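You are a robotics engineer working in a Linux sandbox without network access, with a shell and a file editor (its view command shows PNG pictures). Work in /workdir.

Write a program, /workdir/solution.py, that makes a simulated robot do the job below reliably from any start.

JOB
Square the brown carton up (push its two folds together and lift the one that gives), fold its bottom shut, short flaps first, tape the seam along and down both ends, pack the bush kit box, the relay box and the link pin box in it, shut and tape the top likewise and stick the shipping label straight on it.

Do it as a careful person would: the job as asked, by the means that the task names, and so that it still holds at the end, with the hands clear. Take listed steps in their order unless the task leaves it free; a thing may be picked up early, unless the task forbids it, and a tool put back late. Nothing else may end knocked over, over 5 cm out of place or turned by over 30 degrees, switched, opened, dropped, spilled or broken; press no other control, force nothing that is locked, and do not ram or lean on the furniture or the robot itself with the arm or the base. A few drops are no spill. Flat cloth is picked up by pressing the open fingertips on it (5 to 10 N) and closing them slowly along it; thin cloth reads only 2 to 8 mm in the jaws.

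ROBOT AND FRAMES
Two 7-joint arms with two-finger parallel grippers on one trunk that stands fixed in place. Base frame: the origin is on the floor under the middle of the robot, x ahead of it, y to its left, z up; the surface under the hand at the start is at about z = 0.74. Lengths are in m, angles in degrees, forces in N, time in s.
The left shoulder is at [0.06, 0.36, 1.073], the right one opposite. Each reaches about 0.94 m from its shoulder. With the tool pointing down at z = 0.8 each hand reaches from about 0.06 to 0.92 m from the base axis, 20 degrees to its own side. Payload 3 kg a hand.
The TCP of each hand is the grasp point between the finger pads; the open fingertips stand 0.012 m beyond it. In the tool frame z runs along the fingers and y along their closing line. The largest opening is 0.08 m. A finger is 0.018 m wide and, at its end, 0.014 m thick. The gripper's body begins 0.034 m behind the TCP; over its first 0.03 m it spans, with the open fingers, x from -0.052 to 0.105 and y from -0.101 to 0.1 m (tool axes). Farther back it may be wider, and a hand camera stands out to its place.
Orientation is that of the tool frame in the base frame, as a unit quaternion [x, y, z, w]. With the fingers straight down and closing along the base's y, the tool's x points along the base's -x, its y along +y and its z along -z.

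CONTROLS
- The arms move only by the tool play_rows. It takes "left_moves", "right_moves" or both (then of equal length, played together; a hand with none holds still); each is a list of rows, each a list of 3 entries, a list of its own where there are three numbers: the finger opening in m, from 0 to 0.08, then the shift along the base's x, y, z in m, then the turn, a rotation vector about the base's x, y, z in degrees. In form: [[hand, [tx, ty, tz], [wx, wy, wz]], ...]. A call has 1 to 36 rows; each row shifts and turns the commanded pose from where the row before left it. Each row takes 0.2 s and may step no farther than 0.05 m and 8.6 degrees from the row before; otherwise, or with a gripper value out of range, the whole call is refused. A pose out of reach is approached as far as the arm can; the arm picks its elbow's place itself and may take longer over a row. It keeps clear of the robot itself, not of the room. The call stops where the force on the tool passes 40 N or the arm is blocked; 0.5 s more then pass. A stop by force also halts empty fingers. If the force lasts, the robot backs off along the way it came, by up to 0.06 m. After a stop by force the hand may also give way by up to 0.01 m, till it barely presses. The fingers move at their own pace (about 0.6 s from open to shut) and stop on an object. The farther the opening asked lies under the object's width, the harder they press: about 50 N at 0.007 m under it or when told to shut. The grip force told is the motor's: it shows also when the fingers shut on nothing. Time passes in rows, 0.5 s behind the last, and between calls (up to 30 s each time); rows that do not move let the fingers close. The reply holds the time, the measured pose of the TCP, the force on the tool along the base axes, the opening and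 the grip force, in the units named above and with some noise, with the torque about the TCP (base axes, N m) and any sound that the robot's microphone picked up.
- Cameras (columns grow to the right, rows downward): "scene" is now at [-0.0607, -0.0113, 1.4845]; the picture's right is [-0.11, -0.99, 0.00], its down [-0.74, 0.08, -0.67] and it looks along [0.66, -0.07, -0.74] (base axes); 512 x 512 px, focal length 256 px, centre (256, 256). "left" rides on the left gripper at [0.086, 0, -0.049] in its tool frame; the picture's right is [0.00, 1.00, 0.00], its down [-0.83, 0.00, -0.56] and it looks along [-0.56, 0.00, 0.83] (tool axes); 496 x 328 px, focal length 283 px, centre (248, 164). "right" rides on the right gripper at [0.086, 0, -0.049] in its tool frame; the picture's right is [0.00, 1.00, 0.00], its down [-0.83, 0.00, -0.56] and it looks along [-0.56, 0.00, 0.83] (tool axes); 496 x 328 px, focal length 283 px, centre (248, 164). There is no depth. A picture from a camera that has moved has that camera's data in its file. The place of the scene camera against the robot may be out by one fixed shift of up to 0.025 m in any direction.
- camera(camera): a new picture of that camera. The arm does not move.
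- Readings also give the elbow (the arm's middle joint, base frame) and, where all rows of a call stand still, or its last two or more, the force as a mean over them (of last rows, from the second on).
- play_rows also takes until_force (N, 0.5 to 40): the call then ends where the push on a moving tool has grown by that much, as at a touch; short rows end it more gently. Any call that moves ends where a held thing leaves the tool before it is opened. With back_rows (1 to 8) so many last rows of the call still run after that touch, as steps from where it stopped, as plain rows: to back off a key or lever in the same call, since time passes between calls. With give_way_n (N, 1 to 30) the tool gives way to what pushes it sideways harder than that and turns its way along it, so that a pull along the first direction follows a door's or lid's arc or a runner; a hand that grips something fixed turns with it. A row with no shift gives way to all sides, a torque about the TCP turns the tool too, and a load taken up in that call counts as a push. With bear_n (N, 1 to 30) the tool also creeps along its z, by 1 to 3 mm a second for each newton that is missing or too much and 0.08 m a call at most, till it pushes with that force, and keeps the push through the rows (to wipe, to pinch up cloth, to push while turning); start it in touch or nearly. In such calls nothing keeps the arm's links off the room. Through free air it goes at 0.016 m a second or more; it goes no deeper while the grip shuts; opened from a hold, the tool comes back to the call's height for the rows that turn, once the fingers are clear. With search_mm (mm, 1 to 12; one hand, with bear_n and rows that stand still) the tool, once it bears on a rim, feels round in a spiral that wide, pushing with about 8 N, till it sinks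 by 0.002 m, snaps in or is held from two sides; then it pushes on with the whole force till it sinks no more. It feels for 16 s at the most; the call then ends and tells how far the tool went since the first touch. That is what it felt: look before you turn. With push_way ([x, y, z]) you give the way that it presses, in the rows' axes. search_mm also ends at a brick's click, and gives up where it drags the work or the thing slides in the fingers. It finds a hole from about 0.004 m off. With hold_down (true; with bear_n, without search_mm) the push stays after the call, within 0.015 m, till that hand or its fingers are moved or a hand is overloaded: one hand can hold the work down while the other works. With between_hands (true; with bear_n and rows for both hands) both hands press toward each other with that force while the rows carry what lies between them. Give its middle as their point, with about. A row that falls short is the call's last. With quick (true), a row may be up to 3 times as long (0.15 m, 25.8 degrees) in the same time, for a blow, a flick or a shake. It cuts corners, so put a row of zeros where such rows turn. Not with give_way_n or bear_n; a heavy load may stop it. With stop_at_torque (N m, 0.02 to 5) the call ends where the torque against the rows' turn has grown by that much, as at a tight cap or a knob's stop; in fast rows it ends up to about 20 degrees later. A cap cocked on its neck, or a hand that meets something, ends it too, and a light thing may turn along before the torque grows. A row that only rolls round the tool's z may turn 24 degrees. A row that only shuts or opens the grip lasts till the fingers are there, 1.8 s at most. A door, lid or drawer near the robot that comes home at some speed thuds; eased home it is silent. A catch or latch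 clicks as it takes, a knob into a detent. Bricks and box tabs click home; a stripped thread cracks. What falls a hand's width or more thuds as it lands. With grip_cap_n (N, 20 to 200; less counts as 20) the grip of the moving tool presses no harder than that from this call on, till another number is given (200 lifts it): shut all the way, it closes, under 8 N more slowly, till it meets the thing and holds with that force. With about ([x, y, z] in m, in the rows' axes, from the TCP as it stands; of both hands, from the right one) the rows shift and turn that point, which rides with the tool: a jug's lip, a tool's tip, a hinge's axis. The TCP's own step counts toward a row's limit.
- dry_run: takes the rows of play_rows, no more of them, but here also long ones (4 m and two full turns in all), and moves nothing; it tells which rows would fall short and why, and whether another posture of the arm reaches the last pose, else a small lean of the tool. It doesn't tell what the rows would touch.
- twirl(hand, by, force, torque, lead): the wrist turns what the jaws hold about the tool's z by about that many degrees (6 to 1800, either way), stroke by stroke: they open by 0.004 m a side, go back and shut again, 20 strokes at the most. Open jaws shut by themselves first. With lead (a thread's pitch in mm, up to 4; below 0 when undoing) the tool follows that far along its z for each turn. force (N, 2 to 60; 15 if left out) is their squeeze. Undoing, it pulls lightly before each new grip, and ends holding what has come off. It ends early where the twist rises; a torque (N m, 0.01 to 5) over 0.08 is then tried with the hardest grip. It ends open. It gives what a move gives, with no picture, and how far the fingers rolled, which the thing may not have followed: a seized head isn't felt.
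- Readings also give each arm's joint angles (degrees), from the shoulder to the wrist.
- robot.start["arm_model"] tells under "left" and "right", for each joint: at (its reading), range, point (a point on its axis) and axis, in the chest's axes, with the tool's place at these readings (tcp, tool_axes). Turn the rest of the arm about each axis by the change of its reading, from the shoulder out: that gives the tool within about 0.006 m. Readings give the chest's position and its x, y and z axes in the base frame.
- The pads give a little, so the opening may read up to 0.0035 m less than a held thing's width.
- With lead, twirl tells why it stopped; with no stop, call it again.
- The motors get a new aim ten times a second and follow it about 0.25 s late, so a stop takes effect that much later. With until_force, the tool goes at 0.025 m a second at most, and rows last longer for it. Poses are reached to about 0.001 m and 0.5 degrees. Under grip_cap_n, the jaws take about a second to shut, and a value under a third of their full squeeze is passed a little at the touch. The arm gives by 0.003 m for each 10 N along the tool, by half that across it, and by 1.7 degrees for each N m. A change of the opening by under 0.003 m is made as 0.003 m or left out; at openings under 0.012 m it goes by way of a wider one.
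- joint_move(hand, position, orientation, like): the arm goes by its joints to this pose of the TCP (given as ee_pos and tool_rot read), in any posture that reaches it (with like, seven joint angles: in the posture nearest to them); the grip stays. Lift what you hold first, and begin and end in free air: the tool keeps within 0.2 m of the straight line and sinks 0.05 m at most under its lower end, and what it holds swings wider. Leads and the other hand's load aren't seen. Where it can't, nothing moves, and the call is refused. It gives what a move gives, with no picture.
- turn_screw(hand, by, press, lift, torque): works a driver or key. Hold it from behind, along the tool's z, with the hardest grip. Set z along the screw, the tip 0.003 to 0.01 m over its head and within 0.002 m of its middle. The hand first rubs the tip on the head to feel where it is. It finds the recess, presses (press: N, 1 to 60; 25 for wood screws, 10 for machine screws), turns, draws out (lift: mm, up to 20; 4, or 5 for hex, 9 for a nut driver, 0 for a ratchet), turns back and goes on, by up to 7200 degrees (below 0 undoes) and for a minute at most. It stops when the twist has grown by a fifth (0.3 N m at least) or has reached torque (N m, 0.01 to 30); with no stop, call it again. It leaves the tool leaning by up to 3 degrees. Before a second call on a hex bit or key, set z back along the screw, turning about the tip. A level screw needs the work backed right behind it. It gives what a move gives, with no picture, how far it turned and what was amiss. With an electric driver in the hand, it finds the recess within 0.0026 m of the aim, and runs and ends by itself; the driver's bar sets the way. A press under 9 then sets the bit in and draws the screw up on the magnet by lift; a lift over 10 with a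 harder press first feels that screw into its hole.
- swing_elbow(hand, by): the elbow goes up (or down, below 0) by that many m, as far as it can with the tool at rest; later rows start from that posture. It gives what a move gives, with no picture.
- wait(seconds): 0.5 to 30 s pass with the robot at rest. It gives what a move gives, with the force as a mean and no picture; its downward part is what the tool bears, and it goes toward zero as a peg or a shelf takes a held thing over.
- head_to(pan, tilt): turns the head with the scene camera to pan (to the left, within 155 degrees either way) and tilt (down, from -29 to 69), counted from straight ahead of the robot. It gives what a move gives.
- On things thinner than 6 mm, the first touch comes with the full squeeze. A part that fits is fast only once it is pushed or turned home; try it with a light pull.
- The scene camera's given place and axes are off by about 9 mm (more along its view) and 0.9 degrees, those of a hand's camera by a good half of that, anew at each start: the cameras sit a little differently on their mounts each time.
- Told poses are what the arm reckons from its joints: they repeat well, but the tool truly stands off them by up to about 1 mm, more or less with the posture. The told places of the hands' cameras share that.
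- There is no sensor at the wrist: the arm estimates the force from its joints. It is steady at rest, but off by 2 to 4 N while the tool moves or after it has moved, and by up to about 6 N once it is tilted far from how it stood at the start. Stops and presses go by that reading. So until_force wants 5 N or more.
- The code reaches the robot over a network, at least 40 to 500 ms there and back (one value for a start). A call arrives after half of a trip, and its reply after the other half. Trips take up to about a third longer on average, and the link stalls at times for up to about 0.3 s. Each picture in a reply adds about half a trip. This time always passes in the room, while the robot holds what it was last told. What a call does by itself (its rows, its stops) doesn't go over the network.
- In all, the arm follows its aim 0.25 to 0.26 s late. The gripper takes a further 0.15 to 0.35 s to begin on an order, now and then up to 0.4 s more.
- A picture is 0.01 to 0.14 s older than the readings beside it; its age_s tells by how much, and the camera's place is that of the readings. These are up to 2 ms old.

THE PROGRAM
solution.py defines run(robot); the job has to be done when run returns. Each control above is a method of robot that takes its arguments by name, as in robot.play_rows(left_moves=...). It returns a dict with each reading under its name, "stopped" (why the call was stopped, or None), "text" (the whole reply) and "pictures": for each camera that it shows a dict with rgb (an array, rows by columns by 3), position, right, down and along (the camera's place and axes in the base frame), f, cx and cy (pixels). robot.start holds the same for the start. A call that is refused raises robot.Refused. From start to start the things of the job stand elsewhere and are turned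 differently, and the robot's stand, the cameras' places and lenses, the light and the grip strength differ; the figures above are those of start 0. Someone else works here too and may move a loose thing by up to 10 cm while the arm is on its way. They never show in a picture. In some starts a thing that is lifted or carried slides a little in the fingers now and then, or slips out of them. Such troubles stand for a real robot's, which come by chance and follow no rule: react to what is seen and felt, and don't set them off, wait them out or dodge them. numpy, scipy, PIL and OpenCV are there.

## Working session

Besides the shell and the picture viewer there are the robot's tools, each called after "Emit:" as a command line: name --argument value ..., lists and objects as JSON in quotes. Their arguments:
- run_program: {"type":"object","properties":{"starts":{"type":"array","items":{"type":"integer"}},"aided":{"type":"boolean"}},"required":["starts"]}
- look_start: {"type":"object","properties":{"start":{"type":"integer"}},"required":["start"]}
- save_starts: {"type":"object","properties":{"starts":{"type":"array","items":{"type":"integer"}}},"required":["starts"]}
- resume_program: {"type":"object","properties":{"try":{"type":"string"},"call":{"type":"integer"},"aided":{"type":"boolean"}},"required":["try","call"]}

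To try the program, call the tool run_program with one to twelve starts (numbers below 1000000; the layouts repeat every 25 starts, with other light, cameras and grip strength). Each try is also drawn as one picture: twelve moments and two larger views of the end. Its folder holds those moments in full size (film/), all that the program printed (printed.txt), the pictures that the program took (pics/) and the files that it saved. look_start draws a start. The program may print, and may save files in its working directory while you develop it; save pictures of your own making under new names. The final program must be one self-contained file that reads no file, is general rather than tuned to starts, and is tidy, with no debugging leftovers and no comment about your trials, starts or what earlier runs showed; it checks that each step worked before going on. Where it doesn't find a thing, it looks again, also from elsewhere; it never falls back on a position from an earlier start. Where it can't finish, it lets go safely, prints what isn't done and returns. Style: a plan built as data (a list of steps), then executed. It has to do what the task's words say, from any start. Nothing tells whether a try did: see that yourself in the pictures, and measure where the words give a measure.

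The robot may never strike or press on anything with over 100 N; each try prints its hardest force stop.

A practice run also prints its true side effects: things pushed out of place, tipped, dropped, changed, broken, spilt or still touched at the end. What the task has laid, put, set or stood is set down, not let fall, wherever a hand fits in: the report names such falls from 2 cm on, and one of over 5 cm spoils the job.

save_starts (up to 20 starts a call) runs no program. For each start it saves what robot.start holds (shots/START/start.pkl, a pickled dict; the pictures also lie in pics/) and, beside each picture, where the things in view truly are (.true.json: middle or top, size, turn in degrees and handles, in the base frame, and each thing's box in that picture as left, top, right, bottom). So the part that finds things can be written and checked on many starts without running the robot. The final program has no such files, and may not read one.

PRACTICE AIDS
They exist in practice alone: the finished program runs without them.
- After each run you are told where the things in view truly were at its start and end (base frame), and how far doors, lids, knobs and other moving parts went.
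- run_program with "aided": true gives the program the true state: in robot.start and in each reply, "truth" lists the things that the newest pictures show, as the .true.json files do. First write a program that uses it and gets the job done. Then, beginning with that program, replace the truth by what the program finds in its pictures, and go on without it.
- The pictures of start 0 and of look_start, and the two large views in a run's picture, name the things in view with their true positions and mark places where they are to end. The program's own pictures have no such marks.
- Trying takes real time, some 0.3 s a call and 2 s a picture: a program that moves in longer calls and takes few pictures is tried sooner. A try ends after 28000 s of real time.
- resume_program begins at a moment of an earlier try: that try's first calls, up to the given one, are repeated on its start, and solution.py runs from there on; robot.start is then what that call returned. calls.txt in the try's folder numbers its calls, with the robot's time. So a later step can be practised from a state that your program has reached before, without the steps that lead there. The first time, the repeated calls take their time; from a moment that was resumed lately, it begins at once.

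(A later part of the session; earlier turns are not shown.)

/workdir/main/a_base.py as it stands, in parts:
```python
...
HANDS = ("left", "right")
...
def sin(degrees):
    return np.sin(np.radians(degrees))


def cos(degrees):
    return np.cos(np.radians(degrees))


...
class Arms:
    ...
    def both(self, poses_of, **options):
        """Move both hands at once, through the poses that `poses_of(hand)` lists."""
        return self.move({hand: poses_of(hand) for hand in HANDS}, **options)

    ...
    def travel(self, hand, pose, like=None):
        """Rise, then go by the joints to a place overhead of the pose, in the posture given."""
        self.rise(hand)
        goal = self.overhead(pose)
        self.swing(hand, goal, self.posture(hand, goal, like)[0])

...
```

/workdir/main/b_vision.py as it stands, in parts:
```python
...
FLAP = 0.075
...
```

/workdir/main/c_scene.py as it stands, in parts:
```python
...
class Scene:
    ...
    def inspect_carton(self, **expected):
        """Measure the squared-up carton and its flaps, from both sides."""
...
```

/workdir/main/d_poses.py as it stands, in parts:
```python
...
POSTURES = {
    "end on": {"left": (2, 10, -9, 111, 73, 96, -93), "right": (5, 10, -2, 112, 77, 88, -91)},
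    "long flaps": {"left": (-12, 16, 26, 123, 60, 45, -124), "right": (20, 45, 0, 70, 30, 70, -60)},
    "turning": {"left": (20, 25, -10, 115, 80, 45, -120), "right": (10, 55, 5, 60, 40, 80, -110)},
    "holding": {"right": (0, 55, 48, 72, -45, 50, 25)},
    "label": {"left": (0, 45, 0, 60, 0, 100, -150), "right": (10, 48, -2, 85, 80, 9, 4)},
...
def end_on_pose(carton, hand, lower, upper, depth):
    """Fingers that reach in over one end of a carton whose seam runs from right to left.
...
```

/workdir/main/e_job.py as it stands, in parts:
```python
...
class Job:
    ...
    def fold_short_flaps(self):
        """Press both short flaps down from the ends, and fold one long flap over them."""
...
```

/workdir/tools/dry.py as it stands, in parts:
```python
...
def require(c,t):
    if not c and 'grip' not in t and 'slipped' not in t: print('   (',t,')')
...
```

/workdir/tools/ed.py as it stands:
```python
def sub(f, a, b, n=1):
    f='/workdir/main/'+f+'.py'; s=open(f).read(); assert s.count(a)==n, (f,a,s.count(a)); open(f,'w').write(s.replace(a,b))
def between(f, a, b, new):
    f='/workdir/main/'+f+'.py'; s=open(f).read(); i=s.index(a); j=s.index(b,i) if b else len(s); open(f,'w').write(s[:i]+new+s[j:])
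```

```bash
cd /workdir; python - <<'EOF'
exec(open('tools/ed.py').read())
between('e_job','    def fold_short_flaps','    def fold_long_flaps','''    def fold_short_flaps(self):
        """Press both short flaps down from the ends, and crease one long flap over them.

        The lower fingers stay on the short flaps and keep the carton from sliding. They start
        under the long flap, and step out beyond its edge before it is pressed flat.
        """
        arms, scene = self.arms, self.scene
        carton = scene.carton
        under, beyond = 0.058 - np.clip(-FLAP * sin(carton.left) - 0.008, 0, 0.013), 0.094

        def level(height, depth):
            return (under, height), (under - 0.081, height + 0.047), depth

        def folding(angle, inward, height=0.004, depth=0.024):
            return (inward, height), (0.058 * sin(angle) - 0.011 * cos(angle),
                                      0.058 * cos(angle) + 0.011 * sin(angle)), depth

        def through(*stages, step=0.008, spin=3):
            arms.both(lambda hand: [end_on_pose(carton, hand, *stage) for stage in stages],
                      step=step, spin=spin, ramp=True)

        for hand in HANDS:
            arms.travel(hand, end_on_pose(carton, hand, *level(0.13, -0.06)),
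                        POSTURES["end on"][hand])
        through(level(0.13, -0.06), level(0.055, -0.025), step=0.03)
        through(level(0.05, 0.012), level(0.032, 0.024), level(0.005, 0.024))
        through(*(folding(angle, under) for angle in (0, 20, 40, 58, 70, 50)),
                folding(32, under, 0.011))
        through(folding(32, beyond, 0.011), folding(32, beyond), step=0.004)
        through(*(folding(angle, beyond) for angle in (50, 70, 90)),
                *(folding(angle, beyond, 0.012) for angle in (75, 55, 32)))
        through(folding(32, beyond, 0.02), folding(32, beyond, 0.02, -0.06), step=0.02)
        carton = scene.inspect_carton(left=40, right=carton.right, short=85)
        require(carton.left > 20 and carton.short > 50, "the short flaps have sprung back")

''')
EOF
tools/B from=069:17 last=21 t=17 v=21 tries=2
```

```text
resume 069_start4 call 383 | calls.txt: 418 821.5 s camera
```

Emit:
resume_program --try "069_start4" --call 383 --aided true

```text
start 4: the program ran to its end; ended at 843 s after 47 calls; force stops 3, the hardest at 53 N; side effects: parcel left top is still touched; parcel back top is still touched; parcel front top is still touched; picture: runs/070_start4/film.png
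truly, at the start (base frame, m): brown carton middle [0.74, 0.127, 0.742], turned -90.0 degrees; bush kit box middle [0.668, -0.238, 0.758], turned -120.0 degrees; brown carton inside top [0.695, 0.127, 0.818], turned -90.0 degrees; relay box middle [0.574, 0.24, 0.758], turned 89.0 degrees; link pin box middle [0.898, 0.127, 0.755], turned 98.0 degrees; shipping label middle [0.8, -0.292, 0.815], turned -70.0 degrees; brown carton right bottom flap middle [0.656, -0.058, 0.744], turned to -0.0 degrees (shut 90.0, open 0.0); label feeder middle [0.824, -0.284, 0.777], turned -70.0 degrees; brown carton back bottom flap middle [0.652, -0.023, 0.751], turned to 0.0 degrees (shut 90.0, open 0.0); brown carton right wall middle [0.741, -0.058, 0.744], turned to 2.0 degrees (shut 90.0, open 0.0); brown carton back wall middle [0.741, -0.022, 0.751], turned to 178.0 degrees (shut 90.0, open 0.0); brown carton left bottom flap middle [0.655, 0.162, 0.748], turned to 0.0 degrees (shut 90.0, open 0.0); brown carton right top flap middle [0.826, -0.057, 0.744], turned to -0.0 degrees (shut 90.0, open 0.0); brown carton front bottom flap middle [0.651, 0.127, 0.742], turned to 0.0 degrees (shut 90.0, open 0.0); brown carton back top flap middle [0.829, -0.022, 0.751], turned to 0.0 degrees (shut 90.0, open 0.0); brown carton left wall middle [0.739, 0.163, 0.748], turned to 2.0 degrees (shut 90.0, open 0.0)
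truly, at the end (base frame, m): brown carton middle [0.669, 0.06, 0.792], turned 1.0 degrees; bush kit box middle [0.659, -0.513, 0.758], turned -91.0 degrees; brown carton inside top [0.671, -0.017, 0.748], turned 1.0 degrees; relay box middle [0.676, -0.065, 0.762], turned 3.0 degrees; link pin box middle [0.67, 0.004, 0.759], turned 92.0 degrees; shipping label middle [0.8, -0.292, 0.815], turned -70.0 degrees; brown carton left top flap middle [0.559, -0.019, 0.877], turned to 1.1 degrees (shut 90.0, open 0.0); brown carton front top flap middle [0.668, 0.089, 0.868], turned to -49.6 degrees (shut 90.0, open 0.0); brown carton back top flap middle [0.67, -0.058, 0.856], turned to 70.5 degrees (shut 90.0, open 0.0); brown carton left wall middle [0.558, -0.019, 0.792], turned to 90.6 degrees (shut 90.0, open 0.0); brown carton back wall middle [0.67, -0.094, 0.792], turned to 89.4 degrees (shut 90.0, open 0.0); brown carton left bottom flap middle [0.596, -0.019, 0.746], turned to 89.8 degrees (shut 90.0, open 0.0); brown carton back bottom flap middle [0.67, -0.056, 0.742], turned to 90.1 degrees (shut 90.0, open 0.0); brown carton right top flap middle [0.782, -0.014, 0.877], turned to -1.3 degrees (shut 90.0, open 0.0); brown carton front bottom flap middle [0.67, 0.022, 0.742], turned to 90.1 degrees (shut 90.0, open 0.0); brown carton right wall middle [0.781, -0.015, 0.792], turned to 90.6 degrees (shut 90.0, open 0.0)
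truly, parts that move: brown carton right bottom flap turns from 90 (shut) to 0 (open) degrees: -0 at the start, -0 to 89.9 on the way, 89.9 at the end; brown carton back bottom flap turns from 90 (shut) to 0 (open) degrees: 0 at the start, 0 to 90.2 on the way, 90.1 at the end; brown carton right wall turns from 90 (shut) to 0 (open) degrees: 2 at the start, 2 to 90.6 on the way, 90.6 at the end; brown carton back wall turns from 90 (shut) to 0 (open) degrees: 178 at the start, 89.4 to 178 on the way, 89.4 at the end; brown carton left bottom flap turns from 90 (shut) to 0 (open) degrees: 0 at the start, 0 to 89.9 on the way, 89.8 at the end; brown carton right top flap turns from 90 (shut) to 0 (open) degrees: -0 at the start, -4 to -0 on the way, -1.3 at the end; brown carton front bottom flap turns from 90 (shut) to 0 (open) degrees: 0 at the start, 0 to 90.2 on the way, 90.1 at the end; brown carton back top flap turns from 90 (shut) to 0 (open) degrees: 0 at the start, -47.3 to 70.9 on the way, 70.5 at the end
```

```bash
cd /workdir; W=170 tools/L 100 | sed 's/ g0/ g/g; s/b:90,90,89,89//'
```

```text
/workdir/runs/070_start4/
[17] fold the short top flaps #383 t768 real 0
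   #388 STOP stopped in row 4 (right hand): the force on the tool passed its limit at 50 N (the reading [2,2,0] [0,0,1]
   TROUBLE #388 stopped in row 4 (right hand): the force on the tool passed its limit at 50 N (the readings are from after the stop); the commanded pose is now the measur
Could not fold the short top flaps: stopped in row 4 (right hand): the force on the tool passed its limit at 50 N (the readings are from after the stop); the commanded po
   #391 l[0,0,-4] [0.667,0.036,0.748] 1 b:90,90,89,- t:-42,-33,0,-1 w90
   #394 r[-2,1,0] [0.667,0.036,0.748] 1 b:90,90,89,- t:-42,-34,0,-1 w90
   fit carton [0.6335,0.0364] 90.5 z0.844 [-2,4,-68,7] q0.37 | true [0.667,0.036,0.748] 1 b:90,90,89,- t:-42,-34,0,-1 w90
   fit carton [0.6804,0.0407] 55.1 z0.844 [-2,-7,0,5] q0.17 | true [0.667,0.036,0.748] 1 b:90,90,89,- t:-42,-34,0,-1 w90
   fit carton [0.6769,0.0418] 57.7 z0.844 [0,-7,-8,4] q0.18 | true [0.667,0.036,0.748] 1 b:90,90,89,- t:-42,-34,0,-1 w90
Could not get clear: the carton cannot be made out
[16] turn the carton's ends to the hands #421 t827 real 50
[17] fold the short top flaps #421 t827 real 50
   #427 l[0,9,6] r[-1,-3,-1] [0.668,0.005,0.748] 1 b:90,90,89,- t:-43,22,0,-1 w90
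   #429 l[0,12,7] r[-1,-6,4] [0.67,-0.018,0.748] 1 b:90,90,89,- t:-58,67,0,-1 w90
   #430 STOP stopped in row 4 (right hand): the force on the tool passed its limit at 53 N (the reading [1,0,-1] [-2,-1,6]
   TROUBLE #430 stopped in row 4 (right hand): the force on the tool passed its limit at 53 N (the readings are from after the stop); the commanded pose is now the measur
end #430 t842 real 66
```

```bash
cd /workdir && ls && wc -l main/*.py && cat tools/B && cat main/a_base.py
```

```text
main
main_v7
pics
runs
shots
solution.py
src
start0
tools
view
x
  352 main/a_base.py
  393 main/b_vision.py
  222 main/c_scene.py
  182 main/d_poses.py
  101 main/dev.py
  599 main/e_job.py
 1849 total
#!/usr/bin/env python
"""B [last=N] [v=1,2] [tries=N] [from=RUN:STEP] [skip=..] [extra=file]: builds the development solution.py"""
import sys,base64,pickle,ast,glob
o=dict(a.split('=') for a in sys.argv[1:]); st=None
if 'from' in o:
    r,k=o['from'].split(':'); d=glob.glob(f'/workdir/runs/{r}*')[0]; raw=open(f'{d}/state{k}.pkl','rb').read(); st=base64.b64encode(raw)
    print('resume',d.split('/')[-1],'call',pickle.loads(raw)['n'],'| calls.txt:',open(d+'/calls.txt').read().strip().split('\n')[-1][:60])
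src=''.join(open(f'/workdir/main/{f}.py').read() for f in('a_base','b_vision','c_scene','d_poses','e_job','dev'))
src+=f"\nSTATE={st!r}\nLAST={o.get('last',99)}\nVERBOSE=[{o.get('v','')}]\nTRACE=[{o.get('t','')}]\nSKIP=[{o.get('skip','')}]\nTRIES={o.get('tries',4)}\n"+(open(o['extra']).read() if 'extra' in o else '')
ast.parse(src); open('/workdir/solution.py','w').write(src)
"""Squares up a flat carton, tapes its bottom, packs three boxes, tapes its top and labels it.

The job is the list PLAN near the end. Before it come the geometry, the arms, the vision and the
steps themselves. Lengths are in m, angles in degrees, forces in N, all in the base frame.
"""
from collections import Counter, namedtuple

import cv2
import numpy as np
from scipy.spatial.transform import Rotation


class Trouble(Exception):
    """A move or a check did not come out as it should."""


def require(condition, complaint):
    if not condition:
        raise Trouble(complaint)


# ---------------------------------------------------------------------------------------------
# Geometry
# ---------------------------------------------------------------------------------------------

TABLE = 0.74
HANDS = ("left", "right")
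SIDE = {"left": 1, "right": -1}
AHEAD, LEFT, UP = np.eye(3)

# A goal for one hand; an entry that is None stays as it is.
Pose = namedtuple("Pose", "p R grip", defaults=(None, None, None))


def vec(*values):
    return np.array(values, float)


def sin(degrees):
    return np.sin(np.radians(degrees))


def cos(degrees):
    return np.cos(np.radians(degrees))


def unit(vector):
    return vector / np.linalg.norm(vector)


def way(degrees):
    """The level unit vector with this heading."""
    return vec(cos(degrees), sin(degrees), 0)


def wrap(angle, period=360.0, near=0.0):
    """The angle that equals this one, up to whole periods, and lies closest to `near`."""
    return near + (angle - near + period / 2) % period - period / 2


def turn(axis, degrees):
    return Rotation.from_rotvec(unit(axis) * degrees, degrees=True).as_matrix()


def axes(x, z):
    return np.column_stack([x, np.cross(z, x), z])


def tool(heading, tilt=0.0, camera=-1):
    """Fingers that point down, swung toward `heading` by `tilt` and closing across it.

    The hand camera is ahead of the fingers (1) or behind them (-1).
    """
    ahead = way(heading)
    return axes(camera * (ahead * cos(tilt) + UP * sin(tilt)), ahead * sin(tilt) - UP * cos(tilt))


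def raised(pose, by):
    return pose._replace(p=pose.p + UP * by)


def block(*values):
    """All combinations of the given coordinates, as rows."""
    return np.array(np.meshgrid(*values), float).reshape(len(values), -1).T


# ---------------------------------------------------------------------------------------------
# The hands' shape, and their distance from the things on the table
# ---------------------------------------------------------------------------------------------

FINGER_TIP = 0.012
FINGER_HALF_WIDTH = 0.009
FINGER_THICKNESS = 0.014
WIDE_OPEN = 0.08
CAMERA_AT = vec(0.086, 0, -0.049)
CAMERA_LEAN = 34.2

# An upright block that stands on the table: middle, heading, half sizes and height of its top.
Obstacle = namedtuple("Obstacle", "x y yaw half_x half_y top")


def fingertips_at(point, R, grip=None, normal=None):
    """The pose that puts the fingertips on a point; on a slanted surface their leading edge."""
    edge = 0.0 if normal is None else np.clip(6 * normal @ R[:, 0], -1, 1)
    return Pose(point - R[:, 2] * FINGER_TIP + R[:, 0] * FINGER_HALF_WIDTH * edge, R, grip)


def hand_points(pose):
    """Points spread over the fingers, the gripper's body, its camera and the wrist."""
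    inner = pose.grip / 2
    outer = inner + FINGER_THICKNESS
    parts = [
        block((-0.009, 0.009), (-outer, -inner, inner, outer), (FINGER_TIP, -0.012)),
        block((-0.012, 0.012), (-outer - 0.014, outer + 0.014), (-0.03,)),
        block((-0.028, 0, 0.028), np.linspace(-0.104, 0.104, 11), (-0.036, -0.075, -0.112)),
        block((-0.055,), (-0.04, 0, 0.04), (-0.04, -0.075, -0.112)),
        block((0.05, 0.07, 0.09, 0.11), (-0.024, 0, 0.024), (-0.04, -0.085)),
        np.array([way(angle) * 0.05 - UP * back
                  for angle in range(0, 360, 30) for back in (0.12, 0.16, 0.2, 0.24)]),
    ]
    return pose.p + np.vstack(parts) @ pose.R.T


def gap(points, obstacles):
    """The least distance between the points and the obstacles, below 0 where one is inside."""
    least = 1.0
    for item in obstacles:
        offset = points - vec(item.x, item.y, item.top)
        beyond = np.column_stack([abs(offset @ way(item.yaw)) - item.half_x,
                                  abs(offset @ way(item.yaw + 90)) - item.half_y, offset[:, 2]])
        distance = np.linalg.norm(np.maximum(beyond, 0), axis=1) + np.minimum(beyond.max(1), 0)
        least = min(least, distance.min())
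    return least


def clearance(poses, obstacles):
    return gap(np.vstack([hand_points(pose) for pose in poses]), obstacles)


# ---------------------------------------------------------------------------------------------
# The arms
# ---------------------------------------------------------------------------------------------

REST_POSTURE = (10, 5, 4, 115, 0, 60, 15)


def other(hand):
    return HANDS[hand == "left"]


def rest_pose(hand):
    return Pose(vec(0.52, 0.45 * SIDE[hand], 1.12), tool(0))


class Chain:
    """The kinematics of one arm, for choosing postures and judging reach."""

    def __init__(self, start, hand):
        model, chest = start["arm_model"][hand], np.array(start["chest position"])
        self.at = np.radians(model["at"])
        self.low, self.high = np.radians(model["range"]).T
        self.points = np.array(model["point"]) + chest
        self.axes = np.array([unit(np.array(axis, float)) for axis in model["axis"]])
        self.crosses = [np.cross(np.eye(3), axis) for axis in self.axes]
        self.tcp = np.array(model["tcp"]) + chest
        self.tool = Rotation.from_matrix(np.array(model["tool_axes"]).T).as_matrix()

    def forward(self, q):
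        """The tool's pose at these joint angles (radians), and the Jacobian there."""
        R, shift, points, directions = np.eye(3), np.zeros(3), [], []
        for point, axis, cross, angle in zip(self.points, self.axes, self.crosses, q - self.at):
            points.append(R @ point + shift)
            directions.append(R @ axis)
            step = np.eye(3) + np.sin(angle) * cross + (1 - np.cos(angle)) * cross @ cross
            shift = shift + R @ (point - step @ point)
            R = R @ step
        p, directions = R @ self.tcp + shift, np.array(directions)
        jacobian = np.vstack([np.cross(directions, p - np.array(points)).T, 0.3 * directions.T])
        return Pose(p, R @ self.tool), jacobian

    def solve(self, goal, like):
        """Joint angles near `like` for the goal, and the degrees left to the nearest joint stop.

        The margin is negative where the goal is out of reach.
        """
        q = np.radians(like)
        for _ in range(40):
            pose, jacobian = self.forward(q)
            twist = Rotation.from_matrix(goal.R @ pose.R.T).as_rotvec()
            error = np.r_[goal.p - pose.p, 0.3 * twist]
            if np.linalg.norm(error) < 5e-4:
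                return np.degrees(q), np.degrees(np.minimum(q - self.low, self.high - q).min())
            change = jacobian.T @ np.linalg.solve(jacobian @ jacobian.T + 1e-4 * np.eye(6), error)
            q = np.clip(q + change * min(1, 0.3 / abs(change).max()), self.low, self.high)
        return np.degrees(q), -1.0


class Arms:
    """Moves both arms through goals given as absolute poses."""

    def __init__(self, robot):
        self.robot = robot
        self.reading = dict(robot.start)
        self.chain = {hand: Chain(robot.start, hand) for hand in HANDS}
        self.aim = {hand: self.measured(hand, WIDE_OPEN) for hand in HANDS}
        self.ceiling = TABLE + 0.3
        self.heard = ""

    def call(self, control, **arguments):
        reply = getattr(self.robot, control)(**arguments)
        self.reading.update(reply)
        self.heard += "".join(line for line in reply["text"].splitlines() if "heard" in line)
        return reply

    def measured(self, hand, grip=None):
        return Pose(np.array(self.reading[hand + "_ee_pos"], float),
                    Rotation.from_quat(self.reading[hand + "_tool_rot"]).as_matrix(), grip)

    def force(self, hand):
        return np.array(self.reading[hand + "_wrist_force"], float)

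    def opening(self, hand):
        return self.reading[hand + "_grip_width"]

    def take_up(self, hands):
        """After a stop, the commanded poses are the measured ones."""
        for hand in hands:
            self.aim[hand] = self.measured(hand, self.aim[hand].grip)

    def rows(self, paths, step, spin, least, ramp):
        """Rows that lead through the goals, with both hands reaching theirs at the same time."""
        rows = {hand: [] for hand in paths}
        for goals in zip(*paths.values()):
            legs, count = [], least
            for hand, goal in zip(paths, goals):
                start = self.aim[hand]
                goal = Pose(*(old if new is None else new for old, new in zip(start, goal)))
                shift = goal.p - start.p
                twist = Rotation.from_matrix(goal.R @ start.R.T).as_rotvec(degrees=True)
                count = max(count, np.linalg.norm(shift) / step, np.linalg.norm(twist) / spin)
                legs.append((hand, start.grip if ramp else goal.grip, goal.grip, shift, twist))
                self.aim[hand] = goal
            count = int(np.ceil(count))
            for hand, first, last, shift, twist in legs:
                rows[hand] += [[float(grip), (shift / count).tolist(), (twist / count).tolist()]
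                               for grip in np.linspace(first, last, count + 1)[1:]]
        return rows

    def move(self, paths, step=0.04, spin=8.0, least=1, ramp=False, **options):
        """Lead each hand through its list of poses. True where `until_force` felt a touch."""
        rows = self.rows(paths, step, spin, least, ramp)
        for first in range(0, len(rows[next(iter(rows))]), 36):
            batch = {hand + "_moves": moves[first:first + 36] for hand, moves in rows.items()}
            reply = self.call("play_rows", **batch, **options)
            stopped = reply["stopped"]
            if stopped:
                self.take_up(HANDS if "limit" in stopped else paths)
                require("as was asked" in stopped, stopped)
                return True
            for hand in paths:
                if any(key.startswith(hand) and "out of reach" in key for key in reply):
                    short = np.linalg.norm(self.aim[hand].p - self.measured(hand).p)
                    self.take_up([hand] if short < 0.012 else paths)
                    require(short < 0.012, f"the {hand} arm does not reach")
        return False

    def go(self, hand, *poses, **options):
        return self.move({hand: poses}, **options)

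    def both(self, poses_of, **options):
        """Move both hands at once, through the poses that `poses_of(hand)` lists."""
        return self.move({hand: poses_of(hand) for hand in HANDS}, **options)

    def grasp(self, hand, force):
        """Shut the fingers and give the width that they stopped at."""
        self.go(hand, Pose(grip=0.0), grip_cap_n=force)
        return self.opening(hand)

    def press(self, hand, direction, force, give):
        """Advance in short moves until the push has grown by `force`; `give` is in m per N."""
        free = self.force(hand)
        for _ in range(7):
            missing = force - (free - self.force(hand)) @ direction
            print('press', r3(missing, 1), 'lag', r3((self.aim[hand].p - self.measured(hand).p) * 1e3, 1))
            if missing < 1:
                return
            self.go(hand, Pose(self.aim[hand].p + direction * min(missing * give, 0.006)))
        require(missing < force / 2, f"the {hand} hand finds nothing to press on")

    def overhead(self, pose):
        """The pose, raised as far as needed for the whole hand to pass over everything."""
        lowest = hand_points(pose._replace(grip=WIDE_OPEN))[:, 2].min()
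        return raised(pose, max(0.0, self.ceiling - lowest))

    def rise(self, *hands):
        paths = {hand: [self.overhead(self.aim[hand])] for hand in hands}
        if any(path[0].p[2] > self.aim[hand].p[2] + 0.003 for hand, path in paths.items()):
            self.move(paths)

    def posture(self, hand, pose, like=None):
        """Joint angles for a pose and their margin; by default the rest posture, rolled to suit."""
        if like is None:
            outward = np.degrees(np.arctan2(SIDE[hand] * pose.p[1] - 0.36, pose.p[0] - 0.06))
            camera = np.degrees(np.arctan2(SIDE[hand] * pose.R[1, 0], pose.R[0, 0]))
            like = REST_POSTURE[:6] + (wrap(camera - outward - 165, near=-45),)
        return self.chain[hand].solve(pose, like)

    def can_reach(self, hand, pose, like=None):
        """Whether the arm gets to the pose, and to the place overhead of it."""
        return all(self.posture(hand, goal, like)[1] > 5 for goal in (pose, self.overhead(pose)))

    def swing(self, hand, pose, angles, splits=2):
        """Go by the joints; a way that is refused is tried in two halves."""
        try:
            reply = self.call("joint_move", hand=hand, position=pose.p.tolist(),
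                              orientation=Rotation.from_matrix(pose.R).as_quat().tolist(),
                              like=[float(angle) for angle in angles])
        except self.robot.Refused as refusal:
            require(splits > 0, f"the {hand} arm finds no way: {refusal}")
            between = (np.array(self.reading[hand + "_joint angles"]) + angles) / 2
            half = self.overhead(self.chain[hand].forward(np.radians(between))[0])
            self.swing(hand, half, self.chain[hand].solve(half, between)[0], splits - 1)
            self.swing(hand, pose, angles, splits - 1)
            return
        self.aim[hand] = pose._replace(grip=self.aim[hand].grip)
        if reply["stopped"]:
            self.take_up([hand])
            raise Trouble(reply["stopped"])

    def travel(self, hand, pose, like=None):
        """Rise, then go by the joints to a place overhead of the pose, in the posture given."""
        self.rise(hand)
        goal = self.overhead(pose)
        self.swing(hand, goal, self.posture(hand, goal, like)[0])

    def reach(self, hand, pose, like=None):
        """Get to a pose: straight where it is close, else by way of a place overhead of it."""
        aim = self.aim[hand]
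        turned = Rotation.from_matrix(pose.R @ aim.R.T).magnitude()
        if np.linalg.norm((pose.p - aim.p)[:2]) > 0.12 or turned > np.radians(45):
            self.travel(hand, pose, like)
        aim = self.aim[hand]
        if np.linalg.norm(pose.p - aim.p) > 1e-4 or pose.grip != aim.grip or turned > 1e-3:
            self.go(hand, pose)

    def rest(self, *hands):
        away = [hand for hand in hands
                if np.linalg.norm(self.aim[hand].p - rest_pose(hand).p) > 0.01]
        if away:
            self.rise(*away)
        for hand in away:
            self.travel(hand, rest_pose(hand))
```

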